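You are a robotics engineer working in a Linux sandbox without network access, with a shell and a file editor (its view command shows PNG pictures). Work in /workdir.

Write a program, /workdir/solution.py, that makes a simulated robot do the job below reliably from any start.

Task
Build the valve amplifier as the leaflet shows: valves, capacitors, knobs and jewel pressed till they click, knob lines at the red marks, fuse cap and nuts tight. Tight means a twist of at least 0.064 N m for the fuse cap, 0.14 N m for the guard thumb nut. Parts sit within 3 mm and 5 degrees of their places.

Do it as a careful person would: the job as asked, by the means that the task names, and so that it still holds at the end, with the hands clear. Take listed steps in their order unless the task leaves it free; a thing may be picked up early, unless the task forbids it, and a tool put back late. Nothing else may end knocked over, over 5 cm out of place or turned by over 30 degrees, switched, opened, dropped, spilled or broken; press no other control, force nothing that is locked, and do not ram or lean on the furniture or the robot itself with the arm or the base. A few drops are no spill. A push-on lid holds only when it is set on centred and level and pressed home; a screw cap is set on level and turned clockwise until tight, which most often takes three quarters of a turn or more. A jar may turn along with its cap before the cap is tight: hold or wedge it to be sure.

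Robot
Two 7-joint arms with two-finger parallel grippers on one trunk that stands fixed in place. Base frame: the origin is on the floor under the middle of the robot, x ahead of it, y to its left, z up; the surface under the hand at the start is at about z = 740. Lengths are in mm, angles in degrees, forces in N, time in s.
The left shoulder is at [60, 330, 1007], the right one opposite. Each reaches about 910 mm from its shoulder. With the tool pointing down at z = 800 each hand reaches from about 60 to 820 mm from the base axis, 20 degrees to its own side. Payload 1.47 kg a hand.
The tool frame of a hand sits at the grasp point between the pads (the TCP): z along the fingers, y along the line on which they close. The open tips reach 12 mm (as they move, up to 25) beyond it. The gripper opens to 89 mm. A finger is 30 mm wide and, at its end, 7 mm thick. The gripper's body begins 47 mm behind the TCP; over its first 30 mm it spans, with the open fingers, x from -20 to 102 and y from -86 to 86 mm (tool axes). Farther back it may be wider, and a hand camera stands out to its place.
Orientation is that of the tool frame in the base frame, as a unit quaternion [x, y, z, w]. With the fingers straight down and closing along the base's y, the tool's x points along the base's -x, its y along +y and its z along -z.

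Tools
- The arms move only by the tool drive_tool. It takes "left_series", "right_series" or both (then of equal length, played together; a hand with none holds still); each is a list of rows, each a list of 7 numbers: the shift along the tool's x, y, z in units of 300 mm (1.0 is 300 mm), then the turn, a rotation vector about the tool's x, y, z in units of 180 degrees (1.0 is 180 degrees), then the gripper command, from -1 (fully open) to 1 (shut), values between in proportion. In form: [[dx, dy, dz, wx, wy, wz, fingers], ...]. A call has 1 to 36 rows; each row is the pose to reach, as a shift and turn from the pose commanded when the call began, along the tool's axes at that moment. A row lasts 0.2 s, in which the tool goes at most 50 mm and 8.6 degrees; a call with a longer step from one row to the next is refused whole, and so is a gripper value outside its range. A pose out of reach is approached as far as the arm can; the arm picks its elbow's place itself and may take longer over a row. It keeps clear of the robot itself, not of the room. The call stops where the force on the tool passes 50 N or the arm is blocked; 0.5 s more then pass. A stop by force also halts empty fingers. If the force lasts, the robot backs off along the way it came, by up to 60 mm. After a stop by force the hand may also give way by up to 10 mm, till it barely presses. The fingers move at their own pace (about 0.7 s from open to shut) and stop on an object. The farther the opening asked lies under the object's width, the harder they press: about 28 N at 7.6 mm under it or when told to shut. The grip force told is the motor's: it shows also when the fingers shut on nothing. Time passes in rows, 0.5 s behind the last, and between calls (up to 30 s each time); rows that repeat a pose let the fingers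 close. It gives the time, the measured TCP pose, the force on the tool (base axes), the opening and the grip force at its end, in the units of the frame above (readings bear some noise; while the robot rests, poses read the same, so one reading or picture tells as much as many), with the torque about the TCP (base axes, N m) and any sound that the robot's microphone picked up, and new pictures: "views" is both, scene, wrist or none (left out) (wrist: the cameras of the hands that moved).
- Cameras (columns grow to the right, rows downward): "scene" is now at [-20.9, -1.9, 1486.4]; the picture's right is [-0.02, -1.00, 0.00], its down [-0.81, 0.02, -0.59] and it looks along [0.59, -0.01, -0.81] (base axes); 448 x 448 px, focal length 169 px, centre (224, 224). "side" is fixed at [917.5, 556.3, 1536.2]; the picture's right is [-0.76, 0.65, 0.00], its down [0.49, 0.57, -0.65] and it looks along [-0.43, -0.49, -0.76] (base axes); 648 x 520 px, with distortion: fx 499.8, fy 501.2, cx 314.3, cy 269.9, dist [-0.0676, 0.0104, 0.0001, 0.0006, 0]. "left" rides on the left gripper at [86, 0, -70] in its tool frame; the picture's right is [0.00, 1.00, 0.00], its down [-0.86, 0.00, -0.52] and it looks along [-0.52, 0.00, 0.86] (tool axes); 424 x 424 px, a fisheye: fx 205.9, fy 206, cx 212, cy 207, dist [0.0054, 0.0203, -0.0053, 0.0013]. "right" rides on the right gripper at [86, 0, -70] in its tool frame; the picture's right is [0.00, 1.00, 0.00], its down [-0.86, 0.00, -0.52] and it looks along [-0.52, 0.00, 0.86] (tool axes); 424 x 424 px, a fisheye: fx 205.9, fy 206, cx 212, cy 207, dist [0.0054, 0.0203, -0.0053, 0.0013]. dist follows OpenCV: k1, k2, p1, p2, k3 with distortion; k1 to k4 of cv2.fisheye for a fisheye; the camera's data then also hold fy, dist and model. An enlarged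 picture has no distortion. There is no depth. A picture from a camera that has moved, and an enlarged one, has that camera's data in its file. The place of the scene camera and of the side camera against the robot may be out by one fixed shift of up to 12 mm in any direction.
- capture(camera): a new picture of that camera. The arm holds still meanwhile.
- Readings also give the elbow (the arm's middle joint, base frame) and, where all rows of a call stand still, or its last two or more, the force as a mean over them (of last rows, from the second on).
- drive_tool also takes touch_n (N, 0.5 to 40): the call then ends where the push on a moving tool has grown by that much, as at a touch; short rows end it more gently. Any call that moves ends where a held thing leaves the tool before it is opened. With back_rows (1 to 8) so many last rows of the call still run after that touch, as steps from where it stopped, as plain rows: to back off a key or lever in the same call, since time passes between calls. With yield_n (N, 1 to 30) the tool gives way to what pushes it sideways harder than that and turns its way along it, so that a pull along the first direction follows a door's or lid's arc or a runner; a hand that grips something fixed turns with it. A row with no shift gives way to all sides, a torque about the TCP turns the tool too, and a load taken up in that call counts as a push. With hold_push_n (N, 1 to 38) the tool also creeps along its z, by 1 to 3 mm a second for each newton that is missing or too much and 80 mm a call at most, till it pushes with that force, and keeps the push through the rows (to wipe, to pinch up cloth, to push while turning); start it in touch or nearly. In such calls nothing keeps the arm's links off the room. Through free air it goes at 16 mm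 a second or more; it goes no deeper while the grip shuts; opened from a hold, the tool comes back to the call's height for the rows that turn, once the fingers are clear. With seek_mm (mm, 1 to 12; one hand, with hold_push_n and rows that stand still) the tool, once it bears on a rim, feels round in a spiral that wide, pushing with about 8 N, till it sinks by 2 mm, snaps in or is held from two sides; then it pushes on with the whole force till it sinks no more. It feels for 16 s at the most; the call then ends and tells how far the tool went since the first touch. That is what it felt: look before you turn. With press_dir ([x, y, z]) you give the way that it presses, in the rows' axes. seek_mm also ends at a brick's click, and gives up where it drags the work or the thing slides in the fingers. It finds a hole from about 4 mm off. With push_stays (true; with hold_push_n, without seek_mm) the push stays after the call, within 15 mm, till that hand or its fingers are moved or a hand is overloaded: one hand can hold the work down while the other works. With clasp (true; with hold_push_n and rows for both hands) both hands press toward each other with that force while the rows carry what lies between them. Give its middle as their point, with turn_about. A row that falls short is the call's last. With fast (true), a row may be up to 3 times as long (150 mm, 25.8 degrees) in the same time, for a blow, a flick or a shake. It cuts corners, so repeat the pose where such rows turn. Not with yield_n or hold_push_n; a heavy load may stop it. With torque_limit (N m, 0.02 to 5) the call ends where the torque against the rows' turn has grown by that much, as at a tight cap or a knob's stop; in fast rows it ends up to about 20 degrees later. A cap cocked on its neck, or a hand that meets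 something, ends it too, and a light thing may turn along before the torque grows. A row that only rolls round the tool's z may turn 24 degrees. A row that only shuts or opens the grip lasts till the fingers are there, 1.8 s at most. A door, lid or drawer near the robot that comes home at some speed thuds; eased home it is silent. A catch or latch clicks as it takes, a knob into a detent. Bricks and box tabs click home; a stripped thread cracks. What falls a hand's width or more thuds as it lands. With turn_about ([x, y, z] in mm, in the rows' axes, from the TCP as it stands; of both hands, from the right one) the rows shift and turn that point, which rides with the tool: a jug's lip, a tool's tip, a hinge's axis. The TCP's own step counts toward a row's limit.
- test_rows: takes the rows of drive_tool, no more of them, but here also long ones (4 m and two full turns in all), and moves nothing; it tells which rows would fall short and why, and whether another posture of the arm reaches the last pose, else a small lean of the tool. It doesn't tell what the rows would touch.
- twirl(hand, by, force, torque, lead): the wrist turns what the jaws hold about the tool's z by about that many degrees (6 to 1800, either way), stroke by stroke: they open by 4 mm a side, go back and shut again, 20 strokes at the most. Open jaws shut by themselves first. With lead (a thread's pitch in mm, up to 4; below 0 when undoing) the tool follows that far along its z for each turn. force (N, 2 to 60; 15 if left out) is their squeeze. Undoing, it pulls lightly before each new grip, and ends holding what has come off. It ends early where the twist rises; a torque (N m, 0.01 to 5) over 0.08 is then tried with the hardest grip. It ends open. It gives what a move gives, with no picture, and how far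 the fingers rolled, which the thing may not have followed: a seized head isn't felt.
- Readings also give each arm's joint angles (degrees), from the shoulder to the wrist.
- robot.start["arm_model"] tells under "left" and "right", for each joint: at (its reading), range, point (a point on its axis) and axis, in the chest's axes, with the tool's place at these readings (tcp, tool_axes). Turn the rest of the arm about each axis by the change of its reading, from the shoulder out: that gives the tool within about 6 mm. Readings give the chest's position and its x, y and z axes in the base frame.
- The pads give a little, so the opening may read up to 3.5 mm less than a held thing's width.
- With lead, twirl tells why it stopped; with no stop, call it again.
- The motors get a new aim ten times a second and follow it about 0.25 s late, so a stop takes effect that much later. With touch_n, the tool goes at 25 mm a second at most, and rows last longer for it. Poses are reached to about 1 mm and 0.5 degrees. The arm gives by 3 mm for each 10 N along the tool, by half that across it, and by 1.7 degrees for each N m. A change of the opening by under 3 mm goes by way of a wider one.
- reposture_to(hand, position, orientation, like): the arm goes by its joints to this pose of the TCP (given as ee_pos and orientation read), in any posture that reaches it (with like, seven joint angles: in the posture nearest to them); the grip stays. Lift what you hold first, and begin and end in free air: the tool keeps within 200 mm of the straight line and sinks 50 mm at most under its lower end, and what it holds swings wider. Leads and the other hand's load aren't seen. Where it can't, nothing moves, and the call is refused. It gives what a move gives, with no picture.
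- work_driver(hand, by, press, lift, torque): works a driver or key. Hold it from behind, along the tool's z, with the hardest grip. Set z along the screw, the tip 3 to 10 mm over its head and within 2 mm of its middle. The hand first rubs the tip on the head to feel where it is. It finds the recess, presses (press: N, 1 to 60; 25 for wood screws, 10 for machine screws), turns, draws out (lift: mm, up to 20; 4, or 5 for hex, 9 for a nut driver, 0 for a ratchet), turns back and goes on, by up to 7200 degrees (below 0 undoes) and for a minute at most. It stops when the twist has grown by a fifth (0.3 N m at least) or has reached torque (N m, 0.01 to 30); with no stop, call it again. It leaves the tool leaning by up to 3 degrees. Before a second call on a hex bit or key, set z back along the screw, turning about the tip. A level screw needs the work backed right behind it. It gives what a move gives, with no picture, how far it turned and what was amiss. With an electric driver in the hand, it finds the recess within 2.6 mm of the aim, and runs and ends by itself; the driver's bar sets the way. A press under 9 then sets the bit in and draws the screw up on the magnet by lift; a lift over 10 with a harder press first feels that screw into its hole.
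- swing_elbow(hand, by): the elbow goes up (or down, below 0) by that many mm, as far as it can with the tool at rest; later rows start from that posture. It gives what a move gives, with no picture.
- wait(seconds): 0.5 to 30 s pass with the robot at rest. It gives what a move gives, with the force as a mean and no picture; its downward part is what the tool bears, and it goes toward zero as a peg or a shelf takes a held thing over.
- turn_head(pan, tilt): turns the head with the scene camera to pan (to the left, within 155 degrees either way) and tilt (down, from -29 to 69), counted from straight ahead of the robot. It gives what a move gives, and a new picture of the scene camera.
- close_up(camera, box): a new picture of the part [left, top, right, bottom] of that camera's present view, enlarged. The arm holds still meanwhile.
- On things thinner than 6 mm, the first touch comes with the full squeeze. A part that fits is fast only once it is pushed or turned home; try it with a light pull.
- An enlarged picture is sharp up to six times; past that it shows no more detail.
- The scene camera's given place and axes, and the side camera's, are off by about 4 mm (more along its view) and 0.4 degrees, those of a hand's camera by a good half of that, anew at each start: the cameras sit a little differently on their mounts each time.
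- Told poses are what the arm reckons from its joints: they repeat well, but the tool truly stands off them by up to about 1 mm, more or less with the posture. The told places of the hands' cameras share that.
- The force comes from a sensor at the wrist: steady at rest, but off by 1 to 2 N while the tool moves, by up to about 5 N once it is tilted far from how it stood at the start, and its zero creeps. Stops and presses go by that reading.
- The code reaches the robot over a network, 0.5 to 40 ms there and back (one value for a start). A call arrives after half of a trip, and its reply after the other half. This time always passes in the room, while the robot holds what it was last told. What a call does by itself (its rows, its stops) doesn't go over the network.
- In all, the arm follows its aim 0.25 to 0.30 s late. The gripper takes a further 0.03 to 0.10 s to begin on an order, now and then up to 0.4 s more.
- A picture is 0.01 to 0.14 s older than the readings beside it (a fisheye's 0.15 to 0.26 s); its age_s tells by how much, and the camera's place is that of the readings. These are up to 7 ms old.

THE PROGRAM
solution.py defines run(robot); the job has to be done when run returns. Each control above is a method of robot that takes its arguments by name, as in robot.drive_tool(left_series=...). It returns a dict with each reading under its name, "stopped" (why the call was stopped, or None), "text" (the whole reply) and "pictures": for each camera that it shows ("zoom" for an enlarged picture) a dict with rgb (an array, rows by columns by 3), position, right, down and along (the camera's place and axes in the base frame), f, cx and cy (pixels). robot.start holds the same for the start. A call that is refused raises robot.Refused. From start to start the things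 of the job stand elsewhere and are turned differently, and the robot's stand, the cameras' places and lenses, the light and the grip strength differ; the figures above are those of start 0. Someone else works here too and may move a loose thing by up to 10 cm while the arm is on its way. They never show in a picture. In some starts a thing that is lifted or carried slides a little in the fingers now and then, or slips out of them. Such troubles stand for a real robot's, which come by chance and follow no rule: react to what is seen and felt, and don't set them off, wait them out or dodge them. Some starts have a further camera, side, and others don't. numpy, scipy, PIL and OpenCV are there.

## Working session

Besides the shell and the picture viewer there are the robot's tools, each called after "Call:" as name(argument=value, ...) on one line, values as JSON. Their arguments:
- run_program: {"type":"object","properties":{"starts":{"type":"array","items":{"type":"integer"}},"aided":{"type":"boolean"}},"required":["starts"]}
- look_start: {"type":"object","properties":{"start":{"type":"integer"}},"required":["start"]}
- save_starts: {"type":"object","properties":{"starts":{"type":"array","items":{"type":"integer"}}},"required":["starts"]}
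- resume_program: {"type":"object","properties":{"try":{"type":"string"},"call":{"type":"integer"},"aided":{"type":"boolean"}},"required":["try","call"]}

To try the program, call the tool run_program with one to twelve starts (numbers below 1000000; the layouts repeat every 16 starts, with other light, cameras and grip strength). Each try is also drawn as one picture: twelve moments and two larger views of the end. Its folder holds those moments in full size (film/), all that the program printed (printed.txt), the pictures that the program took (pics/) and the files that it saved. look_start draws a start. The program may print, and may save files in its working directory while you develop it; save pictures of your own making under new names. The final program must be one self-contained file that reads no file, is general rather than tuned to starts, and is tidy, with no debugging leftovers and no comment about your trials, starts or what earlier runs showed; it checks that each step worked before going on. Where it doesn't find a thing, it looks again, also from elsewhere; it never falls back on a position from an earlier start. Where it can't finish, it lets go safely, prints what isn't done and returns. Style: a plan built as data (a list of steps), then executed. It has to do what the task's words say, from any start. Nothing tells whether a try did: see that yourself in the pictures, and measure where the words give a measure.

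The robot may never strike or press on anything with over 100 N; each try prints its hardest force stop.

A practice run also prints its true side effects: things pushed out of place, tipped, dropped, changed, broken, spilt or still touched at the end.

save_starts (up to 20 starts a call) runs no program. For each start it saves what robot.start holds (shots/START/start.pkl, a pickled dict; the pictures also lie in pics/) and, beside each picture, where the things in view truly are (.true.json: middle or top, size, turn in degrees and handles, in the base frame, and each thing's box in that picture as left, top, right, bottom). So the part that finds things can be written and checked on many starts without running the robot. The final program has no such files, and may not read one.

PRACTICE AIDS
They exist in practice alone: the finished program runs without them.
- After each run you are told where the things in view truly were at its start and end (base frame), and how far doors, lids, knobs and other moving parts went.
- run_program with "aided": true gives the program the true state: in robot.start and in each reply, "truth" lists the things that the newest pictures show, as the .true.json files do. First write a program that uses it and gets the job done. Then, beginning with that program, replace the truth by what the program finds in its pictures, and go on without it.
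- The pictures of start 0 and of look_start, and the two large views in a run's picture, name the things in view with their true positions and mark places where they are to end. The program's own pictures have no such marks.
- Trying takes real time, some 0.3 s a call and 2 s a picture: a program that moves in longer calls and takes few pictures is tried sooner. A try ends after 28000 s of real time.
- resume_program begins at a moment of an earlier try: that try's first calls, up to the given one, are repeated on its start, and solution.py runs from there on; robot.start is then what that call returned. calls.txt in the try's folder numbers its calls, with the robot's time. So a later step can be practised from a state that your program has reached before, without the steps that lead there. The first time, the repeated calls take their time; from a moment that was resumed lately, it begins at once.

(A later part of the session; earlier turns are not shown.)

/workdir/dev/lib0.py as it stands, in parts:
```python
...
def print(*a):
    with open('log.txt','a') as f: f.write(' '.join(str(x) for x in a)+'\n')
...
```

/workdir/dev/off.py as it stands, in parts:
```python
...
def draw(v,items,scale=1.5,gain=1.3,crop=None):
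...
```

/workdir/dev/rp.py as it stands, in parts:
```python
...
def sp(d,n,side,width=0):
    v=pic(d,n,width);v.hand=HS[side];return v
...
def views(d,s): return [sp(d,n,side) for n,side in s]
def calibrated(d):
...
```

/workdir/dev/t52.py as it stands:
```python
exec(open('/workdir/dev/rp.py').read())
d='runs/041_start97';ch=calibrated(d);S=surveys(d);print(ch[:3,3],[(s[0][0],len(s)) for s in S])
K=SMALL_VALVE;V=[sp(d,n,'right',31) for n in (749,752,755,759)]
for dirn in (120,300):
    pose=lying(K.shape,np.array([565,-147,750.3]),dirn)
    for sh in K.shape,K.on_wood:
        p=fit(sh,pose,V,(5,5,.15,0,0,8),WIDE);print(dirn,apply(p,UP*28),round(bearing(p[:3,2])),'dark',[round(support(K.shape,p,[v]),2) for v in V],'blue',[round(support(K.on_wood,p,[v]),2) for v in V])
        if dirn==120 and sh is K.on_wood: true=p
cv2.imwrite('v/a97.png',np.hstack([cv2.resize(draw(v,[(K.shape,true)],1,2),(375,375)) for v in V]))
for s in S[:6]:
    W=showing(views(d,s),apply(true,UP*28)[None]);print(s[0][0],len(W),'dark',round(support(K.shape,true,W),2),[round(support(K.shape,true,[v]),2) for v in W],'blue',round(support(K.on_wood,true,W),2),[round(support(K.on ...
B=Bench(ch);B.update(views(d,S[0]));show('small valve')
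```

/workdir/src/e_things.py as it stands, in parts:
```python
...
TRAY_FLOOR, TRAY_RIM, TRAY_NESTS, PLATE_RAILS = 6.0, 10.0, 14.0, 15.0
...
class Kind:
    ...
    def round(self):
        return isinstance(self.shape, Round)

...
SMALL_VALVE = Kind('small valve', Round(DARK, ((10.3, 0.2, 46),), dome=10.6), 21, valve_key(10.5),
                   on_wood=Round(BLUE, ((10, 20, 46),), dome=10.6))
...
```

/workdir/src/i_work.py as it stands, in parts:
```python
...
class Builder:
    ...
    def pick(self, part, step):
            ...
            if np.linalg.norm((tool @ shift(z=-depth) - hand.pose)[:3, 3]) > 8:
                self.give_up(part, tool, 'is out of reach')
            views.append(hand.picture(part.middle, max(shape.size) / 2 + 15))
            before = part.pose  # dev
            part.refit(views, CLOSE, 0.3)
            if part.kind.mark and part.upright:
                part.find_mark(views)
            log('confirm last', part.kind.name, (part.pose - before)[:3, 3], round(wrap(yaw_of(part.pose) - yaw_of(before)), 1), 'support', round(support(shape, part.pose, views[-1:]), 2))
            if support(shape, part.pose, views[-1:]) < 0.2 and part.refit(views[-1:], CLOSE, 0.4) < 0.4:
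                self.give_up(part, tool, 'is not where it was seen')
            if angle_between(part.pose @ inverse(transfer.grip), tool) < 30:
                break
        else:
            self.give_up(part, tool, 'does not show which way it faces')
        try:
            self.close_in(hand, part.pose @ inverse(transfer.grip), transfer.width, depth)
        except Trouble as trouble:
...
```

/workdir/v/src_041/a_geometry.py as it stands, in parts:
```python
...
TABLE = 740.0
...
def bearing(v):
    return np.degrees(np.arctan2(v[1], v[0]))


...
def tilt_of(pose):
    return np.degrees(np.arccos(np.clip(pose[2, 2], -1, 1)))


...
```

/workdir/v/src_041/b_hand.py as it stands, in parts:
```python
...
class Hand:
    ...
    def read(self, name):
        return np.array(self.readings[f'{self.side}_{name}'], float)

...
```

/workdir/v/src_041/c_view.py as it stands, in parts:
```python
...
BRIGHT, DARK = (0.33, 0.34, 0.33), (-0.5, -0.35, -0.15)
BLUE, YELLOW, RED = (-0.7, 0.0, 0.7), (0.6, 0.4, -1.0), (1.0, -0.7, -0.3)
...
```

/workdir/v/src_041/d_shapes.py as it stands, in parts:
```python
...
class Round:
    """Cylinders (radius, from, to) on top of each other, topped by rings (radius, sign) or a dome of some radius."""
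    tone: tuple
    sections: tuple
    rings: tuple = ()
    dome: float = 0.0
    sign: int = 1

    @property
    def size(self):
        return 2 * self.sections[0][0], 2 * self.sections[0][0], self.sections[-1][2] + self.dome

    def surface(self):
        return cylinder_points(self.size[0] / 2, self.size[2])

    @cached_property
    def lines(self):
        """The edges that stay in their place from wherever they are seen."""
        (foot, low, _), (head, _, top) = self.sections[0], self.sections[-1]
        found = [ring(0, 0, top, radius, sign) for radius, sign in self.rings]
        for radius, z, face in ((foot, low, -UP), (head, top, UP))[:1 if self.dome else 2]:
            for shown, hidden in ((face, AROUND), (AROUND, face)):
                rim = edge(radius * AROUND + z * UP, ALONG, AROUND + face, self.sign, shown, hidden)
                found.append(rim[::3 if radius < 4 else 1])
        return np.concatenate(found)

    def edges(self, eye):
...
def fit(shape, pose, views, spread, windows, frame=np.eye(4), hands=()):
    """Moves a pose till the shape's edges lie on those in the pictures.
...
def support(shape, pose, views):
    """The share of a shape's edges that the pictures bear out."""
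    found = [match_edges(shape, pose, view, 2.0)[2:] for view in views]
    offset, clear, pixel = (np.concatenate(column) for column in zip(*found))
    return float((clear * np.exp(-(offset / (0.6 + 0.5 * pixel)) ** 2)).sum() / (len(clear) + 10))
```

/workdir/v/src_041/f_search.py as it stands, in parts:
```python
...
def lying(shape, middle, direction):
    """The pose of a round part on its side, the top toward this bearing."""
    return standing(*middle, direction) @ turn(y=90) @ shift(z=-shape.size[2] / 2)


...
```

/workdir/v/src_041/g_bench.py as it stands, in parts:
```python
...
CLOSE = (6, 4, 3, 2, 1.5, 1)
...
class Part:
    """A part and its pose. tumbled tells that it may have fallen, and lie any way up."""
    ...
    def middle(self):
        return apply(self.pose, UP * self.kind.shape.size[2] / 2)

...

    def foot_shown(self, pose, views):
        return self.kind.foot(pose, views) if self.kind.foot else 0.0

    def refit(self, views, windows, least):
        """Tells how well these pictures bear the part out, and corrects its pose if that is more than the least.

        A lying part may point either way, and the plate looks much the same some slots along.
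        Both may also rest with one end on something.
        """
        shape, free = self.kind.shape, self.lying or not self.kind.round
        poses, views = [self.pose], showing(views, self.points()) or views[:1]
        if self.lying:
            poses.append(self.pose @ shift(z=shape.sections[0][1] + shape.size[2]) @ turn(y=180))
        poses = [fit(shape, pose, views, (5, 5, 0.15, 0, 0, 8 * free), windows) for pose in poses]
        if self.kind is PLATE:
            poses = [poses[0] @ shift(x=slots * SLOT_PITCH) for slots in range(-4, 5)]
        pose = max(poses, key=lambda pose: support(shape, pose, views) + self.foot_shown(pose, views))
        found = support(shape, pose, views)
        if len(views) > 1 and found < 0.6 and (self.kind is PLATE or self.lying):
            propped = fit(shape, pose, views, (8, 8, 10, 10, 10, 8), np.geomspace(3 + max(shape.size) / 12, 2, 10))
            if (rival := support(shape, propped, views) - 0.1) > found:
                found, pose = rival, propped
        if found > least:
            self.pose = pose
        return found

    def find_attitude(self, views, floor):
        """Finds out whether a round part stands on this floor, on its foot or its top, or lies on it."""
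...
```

```bash
cd /workdir && cat src/h_grasp.py src/f_search.py
```

```text
# ---------------------------------------------------------------- choosing grasps

PLAY = 10.0
HOVER = 12.0


@dataclass
class Transfer:
    """A way to move a part: the hand, the part's pose in the tool frame, the width gripped, and where it goes."""
    hand: Hand
    grip: np.ndarray
    width: float
    goal: np.ndarray
    to_seat: bool
    cost: float


def pinching(point, yaw, lean, width, bite, offset=0.0):
    """The tool pose that has this point between the pads, bite from their tips and offset toward their lower side."""
    return downward(point, yaw, lean) @ shift(offset * np.sign(lean), 0, bite - tip_reach(width))


def ways_to_take(part):
    """Tool poses that take a part, with the width between the pads. A lying part is taken across or by its ends."""
    kind, (length, width, height) = part.kind, part.kind.shape.size
    if not part.upright:
        if part.lying:
            half, holds = width / 2, [(0.42, 0, width), (0.55, 0, width), (0.7, 0, width), (0.5, 90, height)]
        else:
            half, holds = height / 2, [(0.5, yaw, width) for yaw in range(0, 180, 15)]
        raised = part.middle[2] - half > TABLE + TRAY_FLOOR / 2
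        dip = np.clip(part.middle[2] - TABLE - TRAY_NESTS, 3.5, 9) if raised else 9
        dip = min(dip, max(half - 2.2, 1.4), part.middle[2] - TABLE - 1.6)
        for (share, yaw, across), side, lean in product(holds, (0, 180), range(-60, 61, 10)):
            sine, cosine = abs(np.sin(np.radians(lean))), np.cos(np.radians(lean))
            offset = 16 - min(8, dip)
            yield pinching(apply(part.pose, share * height * UP), bearing(part.pose[:3, 2]) + yaw + side, lean, across,
                           (dip - (16 - offset) * sine) / cosine, offset), across
        return
    tips = kind.tips if part.pose[2, 3] > TABLE + TRAY_RIM else max(kind.tips, 1.7)
    bite = min(12, (height - tips) / 2)
    for yaw, lean in product(range(0, 360, 15 if kind.round else 90), range(-20, 71, 10) if kind.round else [0]):
        across = length if yaw % 180 else width
        sine, cosine = abs(np.sin(np.radians(lean))), np.cos(np.radians(lean))
        offset = 8 * (height < 25)
        level = max(tips + bite, min(tips, 4) + bite * cosine + (16 - offset) * sine)
        if across + PLAY < OPEN and (level < height - 2 or not lean):
            yield pinching(apply(part.pose, level * UP), yaw_of(part.pose) + yaw, lean, across, bite, offset), across


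def clearance(tool, width, points):
    """The gap between these points and the gripper, on its way in along its axis."""
    boxes = np.array(gripper_boxes(width))
    low, high = boxes[:, 0::2] - (0, 0, 300), boxes[:, 1::2]
    local = apply(inverse(tool), points)
    local = local[(abs(local[:, :2] - (25, 0)) < 105).all(1) & (local[:, 2] < 45), None]
    return np.maximum(low - local, local - high).max(2).min(initial=20.0)


def in_the_way(tool, target, points):
    """How far these points reach into the camera's sight of a target."""
    sight = apply(tool, CAMERA_MOUNT[:3, 3]) - target
    rays = points[points[:, 2] > target[2] + 5] - target
    along = np.clip(rays @ unit(sight), 0, np.linalg.norm(sight))
    return 16 - np.linalg.norm(rays - along[:, None] * unit(sight), axis=1).min(initial=16.0)


def strain(hand, tool, width, points, lift=30.0):
    """How awkward this tool pose is; without bound if the arm cannot take it or would hit something."""
    reach, roll = min(hand.spare_reach(tool), hand.spare_reach(shift(z=lift) @ tool)), abs(hand.roll(tool))
    lowest = apply(tool, gripper_corners(width))[:, 2].min()
    lean = 180 - tilt_of(tool)
    sideways = lean * (1 - heading(bearing(tool[:3, 3] - hand.shoulder)) @ heading(bearing(tool[:3, 2])))
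    wrist = hand.wrist(tool)
    cramp, across_trunk = max(230 - span(wrist, hand.shoulder), 0), wrist[0] < 250 and hand.sign * wrist[1] < 0
    if reach < 4 or roll > 155 or sideways > 55 or cramp > 80 or hand.bend(tool) < -82 or across_trunk:
        return np.inf
    if lowest < TABLE + 1.5:
        return np.inf
    gap = clearance(tool, width + PLAY, points[points[:, 2] > lowest - 1])
    return 30 / gap + 20 / reach + 2 * (roll / 150) ** 4 + (lean + sideways + cramp) / 10 if gap > 1 else np.inf


def free_spots(room, hand, part, count=6):
    """Places on the bare table where this hand can comfortably set a part down and take it again."""
    reach = span(GRID, hand.shoulder)
    merit = np.minimum(room, 90) - abs(reach - 480) / 5 - abs(GRID[..., 1] - hand.sign * 150) / 15
    merit[(room < min(25 + part.kind.shape.size[0] / 2, 0.7 * room.max())) | (reach < 330) | (reach > 660)] = -np.inf
    spots = []
    while len(spots) < count and np.isfinite(merit.max()):
        spots.append(GRID[np.unravel_index(merit.argmax(), merit.shape)])
        merit[span(GRID, spots[-1]) < 70] = -np.inf
    return spots


def takes_of(bench, hands, part, *without):
    """The clear ways to take a part, easiest first: cost, hand, the part's pose in the tool frame, and width."""
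    points, missed = bench.obstacles(part, *without), bench.missed(part)
    near = points[span(points, part.middle) < 280]
    takes = [(cost + angle_between(hand.pose, tool) / 200 + in_the_way(tool @ shift(z=-40), part.middle, near) / 3
              + sum(15 for old in missed if angle_between(old, tool) < 25), hand, inverse(tool) @ part.pose, width)
             for hand in hands for tool, width in ways_to_take(part)
             if (cost := strain(hand, tool, width, near)) < np.inf]
    return sorted(takes, key=lambda take: take[0])


def best_transfer(takes, goals, points, steepest, lift=None, fall=0.0):
    """The easiest pair of a take and one of its goals.

    Seats are entered from this lift. Elsewhere the part may fall this far where the fingers touch the table first.
    """
    found, known = None, {}
    for cost, hand, grip, width in takes:
        if 180 - tilt_of(grip) > steepest or found and cost > found.cost:
            continue
        for extra, goal in goals(hand, grip):
            tool = goal @ inverse(grip)
            key = hand, *np.round(tool[:3, :3], 1).flat, *np.round(tool[:3, 3] / 5)
            if key not in known:
                near = points[span(points, goal[:3, 3]) < 280]
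                drop = np.clip(TABLE + 2 - apply(tool, gripper_corners(width))[:, 2].min(), 0, fall)
                known[key] = strain(hand, shift(z=drop) @ tool, width, near, lift or 30) + drop
                if lift and known[key] < np.inf:
                    known[key] += in_the_way(shift(z=lift) @ tool, goal[:3, 3] + lift * UP, near) / 2
            if cost + extra + known[key] < (found.cost if found else np.inf):
                found = Transfer(hand, grip, width, goal, bool(lift), cost + extra + known[key])
    return found


def plan_rest(bench, part, takes):
    """The best way to stand a part on a free spot, or else to lay it there."""
    room, points, surface = bench.free(), bench.obstacles(part), part.kind.shape.surface()
    radius, fall = part.kind.shape.size[0] / 2, 0 if part.kind.tall else 12
    places = {hand: [(rank / 3, standing(*spot, bearing(hand.shoulder - spot) + swing))
                     for rank, spot in enumerate(free_spots(room, hand, part)) for swing in range(-180, 180, 30)]
              for hand in {take[1] for take in takes}}

    def clear(goals):
        return [(extra, goal) for extra, goal in goals if room[cell_of(apply(goal, surface))].min() > 6]

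    def on_foot(hand, _):
        return upright[hand]

    def standing_up(hand, place):
        """How awkward it will be to take the part by a grip that stands it up, once it is laid at this place."""
        tool = downward(place[:3, 3] + 30 * UP, yaw_of(place) + 180, 60)
        return min(strain(hand, tool, 2 * radius, points[span(points, place[:3, 3]) < 280]), 40)

    def on_side(hand, grip):
        for quarter in (0,) if part.lying else (-90, 90):
            laid = Part(part.kind, part.pose @ inverse(grip) @ turn(y=quarter) @ grip)
            attitude = inverse(standing(*laid.middle - radius * UP, bearing(laid.pose[:3, 2]))) @ laid.pose
            yield from clear((extra, place @ attitude) for extra, place in beds[hand])

    upright = {hand: clear(places[hand]) for hand in places}
    found = best_transfer(takes, on_foot, points, 62, fall=fall)
    if part.upright or found and (found.cost < 40 or not bench.missed(part)):
        return found
    beds = {hand: [(extra + standing_up(hand, place), place) for extra, place in places[hand]] for hand in places}
    return best_transfer(takes, on_side, points, 180, fall=fall) or found


def plan_transfer(bench, hands, part, step=None):
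    """The best way to bring a part to a step's seat; failing that, to a free spot."""
    takes, found = takes_of(bench, hands, part), None
    if step:
        seats, steepest = [(0, bench.seat(step, facing)) for facing in step.facings], 1 if step.twist else 21
        found = best_transfer(takes, lambda *_: seats, bench.obstacles(part), steepest, step.entry + HOVER)
    return found or plan_rest(bench, part, takes)


def blocker_of(bench, hands, part):
    """A loose neighbour that keeps the fingers from a part and can itself be set aside."""
    for other in sorted(bench.parts, key=lambda other: span(other.middle, part.middle))[1:5]:
        if not other.seated and takes_of(bench, hands, part, other) and plan_transfer(bench, hands, other):
            return other
    return None


def shortfall(hands, errands, way=0.0):
    """How far the worst of these places, shifted this way, is beyond the easy reach of the hand on its part's side."""
    return max([14 - min(hands, key=lambda hand: span(hand.shoulder, part.middle)).spare_reach(downward(place + way, 0))
                for part, place in errands] + [0.0])


def plan_way(bench, pose, size, drawback):
    """The shortest clear way to slide a box over the table that leaves little of this drawback."""
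    room, outline = bench.free(cleared=within(pose, size, 3)), apply(pose, box_points((*size[:2], 0), 10))

    def cost(way):
        gap = room[cell_of(outline + np.linspace(0.25, 1, 4)[:, None, None] * way)].min()
        return np.linalg.norm(way) / 10 + drawback(way) + (300 / (gap + 3) if way.any() else 25)

    ways = map(np.array, product(range(0, -261, -10), range(-90, 91, 10), [0]))
    return min((way for way in ways if not 0 < np.linalg.norm(way) < 25), key=cost)


def chassis_way(bench, hands, tolerated):
    """How to slide the chassis so that the hands reach its seats, and the parts that lie close beside it."""
    loose = [(part, step) for step in PLAN for part in bench.loose(step.kind)]
    errands = [(part, apply(bench.chassis, step.seat) + UP * (step.entry + HOVER + step.kind.tips + 25))
               for part, step in loose]
    hemmed = [part.middle for part in {part for part, _ in loose}
              if 0 < beyond(bench.chassis, CHASSIS.size, part.middle) < 45
              and not any(take[0] < 20 for take in takes_of(bench, hands, part))]
    if shortfall(hands, errands) < tolerated and not hemmed:
        return np.zeros(3)
    return plan_way(bench, bench.chassis, CHASSIS.size, lambda way: 2 * shortfall(hands, errands, way) + sum(
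        5 * max(45 - beyond(bench.chassis, CHASSIS.size, middle - way), 0) for middle in hemmed))


def tray_way(bench, hands):
    """How to slide the plate's tray so that a hand reaches the plate."""
    errands = [(plate, plate.middle + 20 * UP) for plate in bench.loose(PLATE)
               if within(bench.trays[0], TRAYS[0].size, 0, plate.middle)]
    if shortfall(hands, errands) < 6:
        return np.zeros(3)
    return plan_way(bench, bench.trays[0], TRAYS[0].size, lambda way: 10 * shortfall(hands, errands, way))


def plan_drag(hands, holds, points, middle, way):
    """The hand, tool pose and width that best draw a thing this way by one of its holds."""
    drags = []
    for hand, (tool, width) in product(hands, holds):
        cost = strain(hand, tool, width, points) + strain(hand, shift(*way) @ tool, width, apply(shift(*way), points))
        lever = abs(np.cross(tool[:3, 3] - middle, unit(way))[2])
        drags.append((cost + lever / 20 - 2 * abs(tool[:3, 1] @ unit(way)), hand, tool, width))
    cost, hand, tool, width = min(drags, key=lambda drag: drag[0])
    if cost == np.inf:
        raise Trouble('there is no way to take hold and draw')
    return hand, tool, width


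def plan_chassis_drag(bench, hands, way):
    """The chassis is held by its transformer."""
    size = (66, 52) if bench.loose(COVER) else COVER.shape.size[:2]
    holds = [(bench.chassis @ pinching((0, 60, 78), yaw, lean, width, 12), width)
             for yaw, width in zip((90, 0, 270, 180), size * 2) for lean in range(0, 41, 10)]
    points = bench.obstacles()
    gripped = within(bench.chassis @ shift(y=60), size, 2, points)
    return plan_drag(hands, holds, points[~gripped], bench.chassis[:3, 3], way)


def plan_tray_drag(bench, hands, way):
    """The plate's tray is held by its wall, with the finger tips on its floor."""
    tray, (length, width, _) = bench.trays[0], TRAYS[0].size
    holds = [(tray @ turn(z=side) @ pinching((along, half - 2, TRAY_FLOOR), yaw, 0, 4, 0), 4)
             for side, half in zip((0, 90, 180, 270), (width / 2, length / 2) * 2)
             for along, yaw in product(range(-80, 81, 20), (0, 180))]
    points = bench.obstacles()
    low = within(tray, TRAYS[0].size, 2, points) & (points[:, 2] < TABLE + TRAY_RIM + 1)
    return plan_drag(hands, holds, points[~low], tray[:3, 3], way)


# ---------------------------------------------------------------- searching the pictures

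CELL = 3.0
GRID = np.dstack(np.broadcast_arrays(np.arange(180, 1100, CELL)[:, None], np.arange(-720, 720, CELL), TABLE))


def cell_of(point):
    cells = np.clip(np.rint((point - GRID[0, 0])[..., :2] / CELL), 0, np.subtract(GRID.shape[:2], 1)).astype(int)
    return cells[..., 0], cells[..., 1]


def lying(shape, middle, direction):
    """The pose of a round part on its side, the top toward this bearing."""
    return standing(*middle, direction) @ turn(y=90) @ shift(z=-shape.size[2] / 2)


def from_above(view, image, height):
    """An image of this view laid on a level plane over the table, and where it shows that plane."""
    pixels = view.project(GRID + height * UP)
    return sample(image, pixels), view.shows(pixels)


def search_flat(shape, views, floor, count=3):
    """The likeliest poses of a shape with a flat top, by its edges on that top."""
    height, field, seen = shape.size[2], 0.0, 1.0
    for view in views:
        image, shown = from_above(view, cv2.GaussianBlur(view.toned(shape.tone), (0, 0), 1.5), floor + height)
        field, seen = field + slopes(image, 0.8) * shown[..., None], seen + shown
    field = np.float32(field / seen[..., None])
    points, _, outward, shown, _, signs = shape.lines.transpose(1, 0, 2)
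    keep = (shown[:, 2] > 0) & (abs(points[:, 2] - height) < 12)
    half, found = int(np.hypot(*shape.size[:2]) / 2 / CELL) + 2, []
    for yaw in range(0, 360, 3):
        kernel = np.zeros((2 * half + 1, 2 * half + 1, 2), np.float32)
        cells = np.rint(apply(turn(z=yaw), points[keep])[:, :2] / CELL).astype(int) + half
        np.add.at(kernel, tuple(cells.T), apply(turn(z=yaw), outward * signs)[keep, 1::-1])
        scores = cv2.matchTemplate(field, kernel, cv2.TM_CCORR)
        best = np.unravel_index(scores.argmax(), scores.shape)
        found.append((scores[best], standing(*GRID[half:, half:][best][:2], TABLE + floor, yaw)))
    poses = []
    for _, pose in sorted(found, key=lambda entry: -entry[0]):
        if all(np.linalg.norm(pose[:3, 3] - other[:3, 3]) > 15 or pose[:3, 0] @ other[:3, 0] < 0.9 for other in poses):
            poses.append(pose)
    return poses[:count]


def disc(radius):
    across = 2 * round(radius / CELL) + 1
    return cv2.getStructuringElement(cv2.MORPH_ELLIPSE, (across, across))


def beyond(pose, size, points):
    """How far points lie outside the footprint of a box."""
    return (abs(apply(inverse(pose), points)[..., :2]) - np.array(size[:2]) / 2).max(-1)


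def within(pose, size, margin=0.0, points=GRID):
    return beyond(pose, size, points) < margin


def bare_table(views):
    """Where some view shows the wood, which has the warmer half of the colours."""
    bare = np.zeros(GRID.shape[:2], bool)
    for hand in {view.hand for view in views}:
        laid = [from_above(view, view.colours, 0.0) for view in views if view.hand is hand]
        colours = np.concatenate([image[shown] for image, shown in laid])
        warmth = colours[:, 0] - colours[:, 2]
        wood = np.median(colours[warmth >= np.median(warmth)], 0)
        for image, shown in laid:
            red, green, blue = np.moveaxis(image - wood, 2, 0)
            bare |= shown & (abs(red - blue) < 0.15) & (abs(red - green) < 0.07) & (abs(green + 0.1) < 0.6)
    return bare


def standing_out(tone, views, height, radius):
    """By how much this tone changes round each place at this height, in the view where it changes least."""
    least = np.full(GRID.shape[:2], np.inf)
    for view in views:
        across = 2 * round(radius * view.f / (view.camera[2, 3] - TABLE - height)) + 1
        contrast = cv2.morphologyEx(view.toned(tone), cv2.MORPH_GRADIENT, np.ones((across, across)))
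        contrast, shown = from_above(view, contrast, height)
        least[shown] = np.minimum(least, contrast)[shown]
    return np.where(np.isfinite(least), least, 0.0)


def agreement(shape, pose, shifts, views, fields):
    """How well the pictures' edges agree with the shape's, for each of these shifts of the pose."""
    total, count = np.zeros(len(shifts)), 25.0
    for view in views:
        points, across, signs = edges_seen(shape, pose, view)
        if tilt_of(pose) < 30:
            points, across, signs = points[signs != 0], across[signs != 0], signs[signs != 0]
        ways = unit(view.project(points + across) - view.project(points))
        pixels = view.project(shifts[:, None] + points)
        shown, fall = view.shows(pixels), (sample(fields[view], pixels) * ways).sum(2)
        total += (np.where(signs, fall * signs, abs(fall) - 0.2) * shown).sum(1)
        count = count + shown.sum(1)
    return total / count


def search_round(shape, views, floors, allowed, count, on_side=False):
    """The likeliest poses of a round part, upright or on its side."""
    radius, height = shape.size[0] / 2, shape.size[2]
    fields = {view: slopes(view.toned(shape.tone), 1.5 * view.f / (view.camera[2, 3] - TABLE), 0.9) for view in views}
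    attitudes = [lying(shape, radius * UP, direction) for direction in range(0, 360, 15)] if on_side else [shift()]
    probe = radius if on_side else height - shape.dome
    level = floors.max() - TRAY_FLOOR / 2
    cells = allowed & (standing_out(shape.tone, views, level + probe, radius + 3) > min(radius / 25, 0.2))
    places = GRID[cells] + floors[cells][:, None] * UP
    _, patches = np.unique(places[:, :2] // 45, axis=0, return_inverse=True)
    found = []
    for patch in np.unique(patches):
        group = places[patches == patch]
        middle = group.mean(0)
        near = showing(views, group + probe * UP)
        for attitude in attitudes:
            scores = agreement(shape, shift(*middle) @ attitude, group - middle, near, fields)
            found += [(scores[k], shift(*group[k]) @ attitude) for k in np.argsort(-scores)[:1 if on_side else 20]]
    best = []
    for score, pose in sorted(found, key=lambda entry: -entry[0]):
        if score < 0.07 or len(best) == count:
            break
        if all(abs(apply(pose - other, [0 * UP, height * UP])).max() > 7 for other in best):
            best.append(pose)
    return best
```

View /workdir/v/a100_931.png

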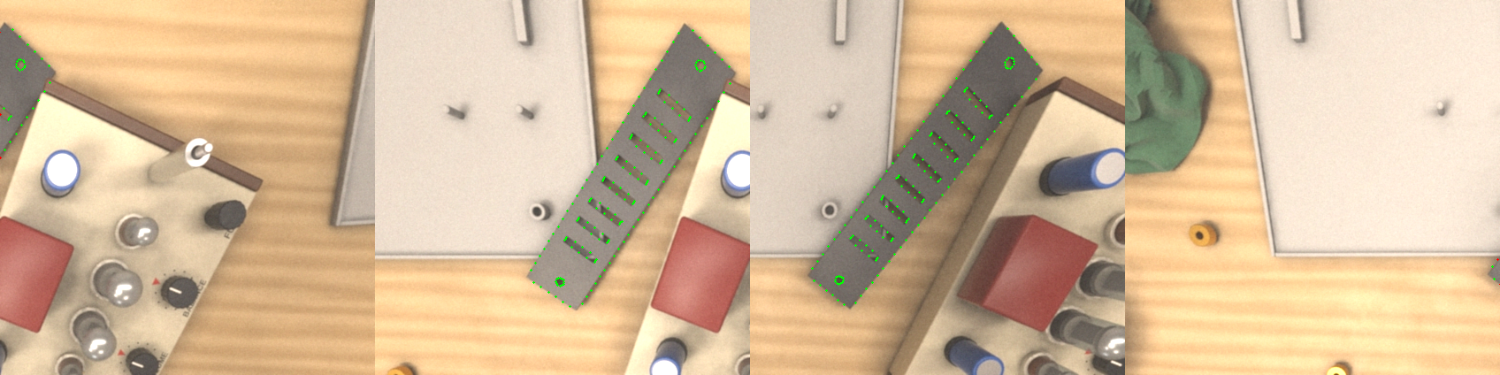

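```bash
cd /workdir && python3 - <<'E'
import re
p='src/g_bench.py';s=open(p).read()
s=s.replace('''    def foot_shown(self, pose, views):
''','''    @property
    def outlines(self):
        """What may show of the part. Lying on the bare table, it can differ from the wood in colour alone."""
        on_table = self.lying and self.middle[2] - self.kind.shape.size[0] / 2 < TABLE + TRAY_FLOOR / 2
        return [self.kind.shape] + [self.kind.on_wood] * bool(on_table and self.kind.on_wood)

    def shown(self, pose, views):
        return max(support(outline, pose, views) for outline in self.outlines)

    def foot_shown(self, pose, views):
''')
s=s.replace('''        poses = [fit(shape, pose, views, (5, 5, 0.15, 0, 0, 8 * free), windows) for pose in poses]
''','''        poses = [fit(outline, pose, views, (5, 5, 0.15, 0, 0, 8 * free), windows)
                 for outline, pose in product(self.outlines, poses)]
''')
s=s.replace('''        pose = max(poses, key=lambda pose: support(shape, pose, views) + self.foot_shown(pose, views))
        found = support(shape, pose, views)
''','''        pose = max(poses, key=lambda pose: self.shown(pose, views) + self.foot_shown(pose, views))
        found = self.shown(pose, views)
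''')
open(p,'w').write(s)
p='src/i_work.py';s=open(p).read()
s=s.replace("if support(shape, part.pose, views[-1:]) < 0.2 and","if part.shown(part.pose, views[-1:]) < 0.2 and")
open(p,'w').write(s)
E
cat dev/t2.py; cat dev/pics.py; cat src/d_shapes.py | sed -n 1,201p; (time OMP_NUM_THREADS=1 python3 dev/t52.py) 2>&1 | tail -30
```

```text
exec(open('dev/off.py').read())
for n in map(int,sys.argv[1:]):
    V,T,H=load(f'runs/01[12]_start{n}');t0=time.time();LOG.clear()
    B=Bench(fit(CHASSIS,search_flat(CHASSIS,V,0)[0],V,(9,9,0,0,0,3),(12,9,9,6,6,4,3,2,2),hands=list(H.values())));B.update(V);o=f'{n} {len(B.parts)}'
    for p,l in zip(B.parts,[l for l in LOG if l.startswith("found")]):
        d=[span(p.middle,t['centre']) for t in T];t=T[np.argmin(d)];s=float(l.split(p.kind.name)[1].split()[0])
        ok=min(d)<9 and t['name'].endswith(p.kind.name) and (t['tilt']<20)==p.upright
        if not ok and not(p.kind in(JEWEL,KNOB) and s>.5) or s<0.4: o+=f' | {p.kind.name} {s} '+('ok' if ok else f'{p.middle.round()} {t["name"] if min(d)<15 else ""}')
        if ok and p.kind.mark and p.upright: o+=f' {wrap(yaw_of(p.pose)-t["yaw"]-(90 if p.kind is KNOB else -90)):.0f}'
        if ok and not p.upright: o+=f' L{bearing(p.pose[:3,2]):.0f}'
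    pickle.dump((B.chassis,B.trays,[(KINDS.index(p.kind),p.pose) for p in B.parts],None,B.clutter),open(f'v/bench{n}.pkl','wb'))
    print(o,f'{time.time()-t0:.0f}s',flush=True)
exec(open('/workdir/dev/off.py').read())
import json
from PIL import Image
HH=FH('left')
def pic(d,n,width=0):
    j=json.load(open(f'{d}/pics/{int(n):03d}_zoom.json'));j['rgb']=np.array(Image.open(f'{d}/pics/{int(n):03d}_zoom.png').convert('RGB'))
    cam=np.eye(4);cam[:3,:3]=np.array([j['right'],j['down'],j['along']]).T;cam[:3,3]=j['position']
    v=View(HH,j,cam@inverse(CAMERA_MOUNT),width);v.rgb=j['rgb'];return v
def nums(d): return sorted(int(f.split('/')[-1].split('_')[0]) for f in glob.glob(d+'/pics/*_zoom.png'))
# ---------------------------------------------------------------- shapes

AROUND = heading(np.arange(0, 360, 12))
ALONG = np.cross(UP, AROUND)


def edge(points, along, outward, sign, shown=UP, hidden=0.0):
    """Rows of: point, direction, outward, a face that must be in sight, one that must not, and a sign.

    The sign is 1 where the shape's tone is stronger inside the edge, -1 where it is weaker, 0 if unknown.
    """
    rows = np.empty((len(points), 6, 3))
    for column, values in enumerate((points, along, outward, shown, hidden, sign)):
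        rows[:, column] = values
    return rows


def ring(x, y, z, radius, sign, count=20, arc=(0, 360)):
    outward = heading(np.linspace(*arc, count, endpoint=False))
    return edge((x, y, z) + radius * outward, np.cross(UP, outward), outward, sign)


def stroke(start, end, outward, sign, count=10, **faces):
    points = np.linspace(start, end, count + 2)[1:-1]
    return edge(points, unit(np.subtract(end, start)), unit(outward), sign, **faces)


def polygon(points, z, sign, count):
    """The sides of a level polygon whose corners run counterclockwise."""
    points = np.array([(*point, z) for point in points], float)
    return np.concatenate([stroke(a, b, np.cross(b - a, UP), sign, count)
                           for a, b in zip(points, np.roll(points, -1, 0))])


def rectangle(x, y, z, half_x, half_y, sign, count):
    return polygon([(x - half_x, y - half_y), (x + half_x, y - half_y), (x + half_x, y + half_y),
                    (x - half_x, y + half_y)], z, sign, count)


def block(size, count):
    """The outline of a box that stands on the origin."""
    half, found = np.array(size) / 2, []
    for shown, hidden in product(np.concatenate([np.eye(3), -np.eye(3)]), repeat=2):
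        along = np.cross(shown, hidden)
        if along.any():
            middle = (shown + hidden + UP) * half
            found.append(stroke(middle - along * half, middle + along * half, shown + hidden, 1,
                                int(count * abs(along @ half) / half.max()), shown=shown, hidden=hidden))
    return np.concatenate(found)


def box_points(size, step=6):
    """Points on the faces of a box that stands on the origin."""
    half = np.array(size) / 2
    points = np.array(list(product(*(np.linspace(-h, h, int(2 * h / step) + 2) for h in half))))
    return points[(abs(points) == half).any(1)] + half * UP


def cylinder_points(radius, height):
    around = radius * heading(np.arange(0, 360, 20))
    return np.concatenate([around + z * UP for z in np.linspace(0, height, int(height / 6) + 2)] + [[height * UP]])


@dataclass(eq=False)
class Flat:
    """A shape with fixed edges."""
    tone: tuple
    size: tuple
    lines: np.ndarray

    def edges(self, eye):
        return self.lines

    def surface(self):
        return box_points(self.size)


@dataclass(eq=False)
class Round:
    """Cylinders (radius, from, to) on top of each other, topped by rings (radius, sign) or a dome of some radius."""
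    tone: tuple
    sections: tuple
    rings: tuple = ()
    dome: float = 0.0
    sign: int = 1

    @property
    def size(self):
        return 2 * self.sections[0][0], 2 * self.sections[0][0], self.sections[-1][2] + self.dome

    def surface(self):
        return cylinder_points(self.size[0] / 2, self.size[2])

    @cached_property
    def lines(self):
        """The edges that stay in their place from wherever they are seen."""
        (foot, low, _), (head, _, top) = self.sections[0], self.sections[-1]
        found = [ring(0, 0, top, radius, sign) for radius, sign in self.rings]
        for radius, z, face in ((foot, low, -UP), (head, top, UP))[:1 if self.dome else 2]:
            for shown, hidden in ((face, AROUND), (AROUND, face)):
                rim = edge(radius * AROUND + z * UP, ALONG, AROUND + face, self.sign, shown, hidden)
                found.append(rim[::3 if radius < 4 else 1])
        return np.concatenate(found)

    def edges(self, eye):
        found, top = [self.lines], self.sections[-1][2]
        for radius, start, end in self.sections:
            grazing = np.degrees(np.arccos(radius / max(np.hypot(*eye[:2]), radius)))
            for outward in heading(bearing(eye) + np.array([-grazing, grazing])) if grazing > 30 else ():
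                found.append(stroke(radius * outward + start * UP, radius * outward + end * UP, outward, self.sign,
                                    int((end - start) / 6) + 3, shown=unit(eye - end * UP)))
            if end < top:
                found.append(edge(radius * AROUND + end * UP, ALONG, UP, self.sign, AROUND - 0.3 * unit(eye)))
        if self.dome:
            sight, sine = unit(eye - top * UP), self.dome / np.linalg.norm(eye - top * UP)
            across = unit(np.cross(sight, UP + 1e-3))
            normals = sine * sight + np.sqrt(1 - sine ** 2) * AROUND @ [across, np.cross(sight, across), sight]
            normals = normals[normals[:, 2] > 0]
            along = unit(np.cross(sight, normals))
            found.append(edge(top * UP + self.dome * normals, along, normals, self.sign, sight))
        return np.concatenate(found)


def edges_seen(shape, pose, view):
    """Points of a shape's edges that face the camera, the way across each as seen from there, and their signs."""
    eye = apply(inverse(pose), view.camera[:3, 3])
    points, along, outward, shown, hidden, signs = shape.edges(eye).transpose(1, 0, 2)
    sight = eye - points
    across = unit(np.cross(sight, along))
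    across *= np.sign((across * outward).sum(1, keepdims=True))
    keep = ((shown * sight).sum(1) > 0) & ((hidden * sight).sum(1) <= 0)
    return apply(pose, points[keep]), across[keep] @ pose[:3, :3].T, signs[keep, 0]


def match_edges(shape, pose, view, window):
    """For each edge point in the picture: where it is, the way across, how far off the edge is, and how clear."""
    points, across, signs = edges_seen(shape, pose, view)
    keep = view.shows(view.project(points))
    points, across, signs = points[keep], across[keep], signs[keep]
    if not len(points):
        return points, across, signs, signs, signs
    pixel = np.linalg.norm(points - view.camera[:3, 3], axis=1) / view.f
    step = np.maximum(window / 12, pixel / 4)
    stops = np.arange(-16, 17)
    probes = points[:, None] + (step[:, None] * stops)[..., None] * across[:, None]
    profile = sample(view.colours, view.project(probes)) @ shape.tone
    drop = profile[:, :-4] - profile[:, 4:]
    drop = np.where(signs[:, None] == 0, abs(drop), drop * signs[:, None])
    rows, peak = np.arange(len(drop)), 1 + (drop * (1 - 0.5 * (stops[2:-2] / 14) ** 2))[:, 1:-1].argmax(1)
    before, at, after = (drop[rows, peak + k] for k in (-1, 0, 1))
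    fine = np.clip((before - after) / np.minimum(2 * (before - 2 * at + after), -1e-6), -1, 1)
    clear = np.clip(at / np.minimum(4 * step / pixel, 3) / 0.03 - 0.2, 0, 1) * (abs(peak - 14) < 13)
    return points, across, (peak - 14 + fine) * step, clear, pixel


def fit(shape, pose, views, spread, windows, frame=np.eye(4), hands=()):
    """Moves a pose till the shape's edges lie on those in the pictures.

    spread tells how far it may shift and turn along the frame's axes. The cameras of these hands are corrected too.
    """
    pivot = apply(pose, UP * shape.size[2] / 2)
    jitter = 6 + 6 * len(hands)
    spread = np.array([*spread, *(3, 3, 3, 0.3, 0.3, 0.3) * len(hands), *(0.3,) * 3 * len(views)]) + 1e-4
    axes = block_diag(frame[:3, :3], frame[:3, :3], np.eye(len(spread) - 6))
    stiffness = axes / spread ** 2 @ axes.T
    state, first, mounts = np.zeros(len(spread)), pose, [hand.camera for hand in hands]
    for window in windows:
        rows, offsets, weights = [np.zeros((0, len(state)))], [[]], [[]]
        for n, view in enumerate(views):
            own = slice(jitter + 3 * n, jitter + 3 * n + 3)
            points, across, offset, clear, pixel = match_edges(shape, shift(*state[own]) @ pose, view, window)
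            row = np.zeros((len(points), len(state)))
            row[:, :3] = row[:, own] = across
            row[:, 3:6] = np.radians(np.cross(points - pivot - state[:3], across))
            if view.hand in hands:
                camera, k = view.camera, 6 + 6 * hands.index(view.hand)
                row[:, k:k + 3] = -across @ camera[:3, :3]
                row[:, k + 3:k + 6] = -np.radians(np.cross(points - camera[:3, 3], across)) @ camera[:3, :3]
            rows.append(row)
            offsets.append(offset)
            weights.append(clear / np.maximum(window / 2, pixel) ** 2)
        rows, offsets, weights = map(np.concatenate, (rows, offsets, weights))
        change = np.zeros(len(state))
        for _ in range(5):
            trust = weights / (1 + 6 * weights * (offsets - rows @ change) ** 2)
            change = np.linalg.solve(rows.T @ (rows * trust[:, None]) + stiffness,
                                     rows.T @ (trust * offsets) - stiffness @ state)
        state += change
        pose = shift(*(pivot + state[:3])) @ turn(*state[3:6]) @ shift(*-pivot) @ first
        for k, (hand, mount) in enumerate(zip(hands, mounts), 1):
            hand.camera = mount @ shift(*state[6 * k:6 * k + 3]) @ turn(*state[6 * k + 3:6 * k + 6])
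    return pose


def support(shape, pose, views):
    """The share of a shape's edges that the pictures bear out."""
    found = [match_edges(shape, pose, view, 2.0)[2:] for view in views]
    offset, clear, pixel = (np.concatenate(column) for column in zip(*found))
    return float((clear * np.exp(-(offset / (0.6 + 0.5 * pixel)) ** 2)).sum() / (len(clear) + 10))


[545.77  21.37 740.  ] [(6, 36), (253, 48), (469, 48), (560, 48), (659, 48), (763, 48), (887, 48), (976, 48), (1075, 48), (1173, 48), (1277, 48), (1375, 48), (1474, 48), (1563, 48), (1661, 48)]
120 [ 566.98 -145.28  750.34] 119 dark [0.17, 0.21, 0.33, 0.27] blue [0.15, 0.14, 0.38, 0.16]
120 [ 567.94 -145.9   750.37] 121 dark [0.21, 0.36, 0.2, 0.08] blue [0.19, 0.32, 0.39, 0.27]
300 [ 568.69 -146.94  750.32] -57 dark [0.34, 0.28, 0.24, 0.12] blue [0.08, 0.13, 0.06, 0.02]
300 [ 559.52 -131.59  750.35] -60 dark [0.17, 0.15, 0.15, 0.08] blue [0.23, 0.26, 0.26, 0.12]
6 6 dark 0.15 [0.07, 0.06, 0.2, 0.15, 0.06, 0.15] blue 0.33 [0.36, 0.28, 0.54, 0.26, 0.06, 0.17]
253 6 dark 0.2 [0.06, 0.2, 0.29, 0.19, 0.14, 0.09] blue 0.37 [0.53, 0.2, 0.51, 0.32, 0.09, 0.18]
469 8 dark 0.16 [0.05, 0.03, 0.07, 0.23, 0.18, 0.13, 0.17, 0.16] blue 0.44 [0.28, 0.38, 0.37, 0.63, 0.58, 0.3, 0.18, 0.17]
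560 6 dark 0.17 [0.09, 0.05, 0.28, 0.18, 0.04, 0.14] blue 0.34 [0.34, 0.24, 0.57, 0.31, 0.05, 0.18]
659 6 dark 0.17 [0.07, 0.19, 0.17, 0.17, 0.15, 0.08] blue 0.33 [0.47, 0.19, 0.44, 0.23, 0.13, 0.17]
763 8 dark 0.16 [0.07, 0.05, 0.07, 0.22, 0.19, 0.12, 0.15, 0.15] blue 0.41 [0.31, 0.28, 0.34, 0.63, 0.6, 0.24, 0.15, 0.17]
    cands small valve 0.45 0.74[ 592 -327  774]0 0.39[ 780 -309  768]0 0.35[ 645 -276  774]0 0.34[ 585 -591  768]0
    found small valve 0.74 [ 592.03 -326.56  774.26] up 0
    cands small valve 0.36 0.58[ 567 -146  750]90 0.58[ 566 -146  750]90 0.48[ 559 -132  750]90 0.48[ 558 -132  750]90
    found small valve 0.58 [ 566.55 -146.03  750.02] lying 90

real	0m37.131s
user	0m35.187s
sys	0m2.582s
```

```bash
cd /workdir && cat src/b_hand.py | sed -n 1,80p; tail -40 runs/041_start100/printed.txt; ls runs/041_start100
```

```text
# ---------------------------------------------------------------- hands

OPEN = 89.0
CLEAR = TABLE + 200
UPPER_ARM, FOREARM = 297.5, 351.0
CAMERA_MOUNT = shift(86, 0, -70) @ turn(y=-31.15) @ turn(z=90)
FISHEYE_F, FISHEYE_CENTRE, FISHEYE_K = 205.9, (212.0, 207.0), (0.0054, 0.0203, -0.0053, 0.0013)


def tip_reach(width):
    """How far the finger tips stand beyond the TCP at this opening."""
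    return np.sqrt(55.0 ** 2 - (width / 2 - 9) ** 2) - 29.9


def gripper_boxes(width):
    """Fingers, knuckles, body and camera as boxes (x0, x1, y0, y1, z0, z1) in the tool frame."""
    tip, inner = tip_reach(width), width / 2
    finger = [(16, inner, inner + 7, tip - 10, tip), (16, inner, inner + 14, tip - 46, tip - 10),
              (14, inner, inner + 25, tip - 56, tip - 46), (10, inner, inner + 40, tip - 66, tip - 56),
              (8, inner, min(inner + 51, 86), tip - 95, tip - 66)]
    boxes = [(-x, x, *sorted((s * y0, s * y1)), z0, z1) for x, y0, y1, z0, z1 in finger for s in (-1, 1)]
    return boxes + [(-23, 23, -52, 52, -80, -47), (-37, 37, -52, 52, -153, -80), (-60, -30, -22, 22, -120, -84),
                    (74, 110, -13, 13, -100, -66), (37, 80, -6, 6, -130, -90), (-45, 45, -45, 45, -200, -153)]


@cache
def gripper_corners(width):
    return np.concatenate([corners(box) for box in gripper_boxes(width)])


def camera_at(eye, yaw, lean):
    """The tool pose that puts the camera here."""
    pose = downward((0, 0, 0), yaw, lean)
    return shift(*(eye - apply(pose, CAMERA_MOUNT[:3, 3]))) @ pose


class Hand:
    """One arm with its gripper and camera. load is the part it holds, and grip that part's pose in the tool frame."""

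    def __init__(self, robot, readings, side):
        self.robot, self.readings, self.side = robot, readings, side
        self.sign = 1 if side == 'left' else -1
        self.shoulder = np.array(robot.start['arm_model'][side]['point'][0]) + robot.start['chest position']
        self.camera = CAMERA_MOUNT.copy()
        self.opening = OPEN
        self.load = self.grip = None
        self.sounds = []

    def read(self, name):
        return np.array(self.readings[f'{self.side}_{name}'], float)

    @property
    def pose(self):
        pose = shift(*self.read('ee_pos'))
        pose[:3, :3] = Rotation.from_quat(self.read('orientation')).as_matrix()
        return pose

    @property
    def width(self):
        return float(self.read('grip_width'))

    @property
    def force(self):
        return self.read('contact_force')

    @property
    def clicked(self):
        """Whether a part has clicked home, and not come off again, since the sounds were cleared."""
        heard = [word for line in self.sounds for word in re.findall('snap|pop', line)]
        return heard[-1:] == ['snap']

    @property
    def dropped(self):
        return bool(self.load) and self.width < 0.5 * self.load.kind.shape.size[1]

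    @property
    def held(self):
        """The pose of the load."""
        return self.pose @ self.grip

starting over: the large valve does not go home
starting over: the guard plate slipped out of the fingers
starting over: the guard plate is out of reach
starting over: the guard plate is out of reach
starting over: the guard plate is out of reach
starting over: the guard plate is out of reach
starting over: the guard plate is out of reach
starting over: no guard plate is found
starting over: the guard plate is out of reach
starting over: the guard plate is out of reach
starting over: the guard plate is out of reach
starting over: the guard plate is out of reach
starting over: no guard plate is found
starting over: the guard plate is out of reach
Giving up: it did not work after many tries. Not done: fit a guard plate, fit a thumb nut, fit a thumb nut
calls.txt
film
film.png
pics
printed.txt
solution.py
```

```bash
cd /workdir && cat > dev/t55.py <<'E'
exec(open('/workdir/dev/rp.py').read())
d='runs/041_start97';ch=calibrated(d)
K=SMALL_VALVE;V=[sp(d,n,'right',31) for n in (749,752,755,759)]
print(BLUE,DARK,YELLOW,RED,BRIGHT)
base=K.on_wood
for name,sh in (('blue',base),('bluefull',Round(BLUE,((10.3,0.2,46),),dome=10.6)),('green0',Round((-1.4,1,.4),((10.3,0.2,46),),dome=10.6,sign=0)),('green1',Round((-1.4,1,.4),((10.3,0.2,46),),dome=10.6)),('green1h',Round((-1.4,1,.4),((10.3,20,46),),dome=10.6))):
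    K.on_wood=sh
    for tumbled in (False,True):
        p=Part(K,lying(K.shape,np.array([566.5,-146,750.3]),120));o=name
        if tumbled:
            p.find_attitude(V[:3],TABLE);o+=f' {p.refit(V[:3],CLOSE,.3):.2f}'
        else:
            for k in (1,2): o+=f' {p.refit(V[:k],CLOSE,.3):.2f}'
        o+=f' all {p.refit(V,CLOSE,.3):.2f} '+str([round(p.shown(p.pose,[v]),2) for v in V])
        print(o,p.middle,round(bearing(p.pose[:3,2])),round(tilt_of(p.pose)))
cv2.imwrite('v/a97.png',np.hstack([cv2.resize(draw(v,[(K.shape,p.pose)],1,2),(375,375)) for v in V]))
E
OMP_NUM_THREADS=1 python3 dev/t55.py
```

```text
(-0.7, 0.0, 0.7) (-0.5, -0.35, -0.15) (0.6, 0.4, -1.0) (1.0, -0.7, -0.3) (0.33, 0.34, 0.33)
blue 0.38 0.44 all 0.34 [0.21, 0.36, 0.38, 0.26] [ 567.82 -145.63  750.4 ] 121 90
blue 0.38 all 0.35 [0.21, 0.35, 0.4, 0.26] [ 567.81 -145.63  750.51] 121 90
bluefull 0.38 0.35 all 0.28 [0.28, 0.36, 0.19, 0.09] [ 570.09 -148.9   750.29] -57 90
bluefull 0.35 all 0.29 [0.31, 0.35, 0.26, 0.08] [ 567.21 -144.43  750.35] 122 90
green0 0.44 0.52 all 0.42 [0.31, 0.5, 0.39, 0.26] [ 567.48 -145.08  750.32] 122 90
green0 0.47 all 0.42 [0.31, 0.49, 0.42, 0.25] [ 567.47 -145.09  750.36] 121 90
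green1 0.38 0.35 all 0.28 [0.28, 0.36, 0.22, 0.11] [ 570.09 -148.9   750.29] -57 90
green1 0.35 all 0.29 [0.31, 0.35, 0.26, 0.09] [ 567.21 -144.43  750.35] 122 90
green1h 0.38 0.46 all 0.42 [0.25, 0.41, 0.46, 0.32] [ 567.74 -145.69  750.36] 120 90
green1h 0.44 all 0.42 [0.24, 0.43, 0.46, 0.32] [ 567.76 -145.68  750.45] 121 90
```

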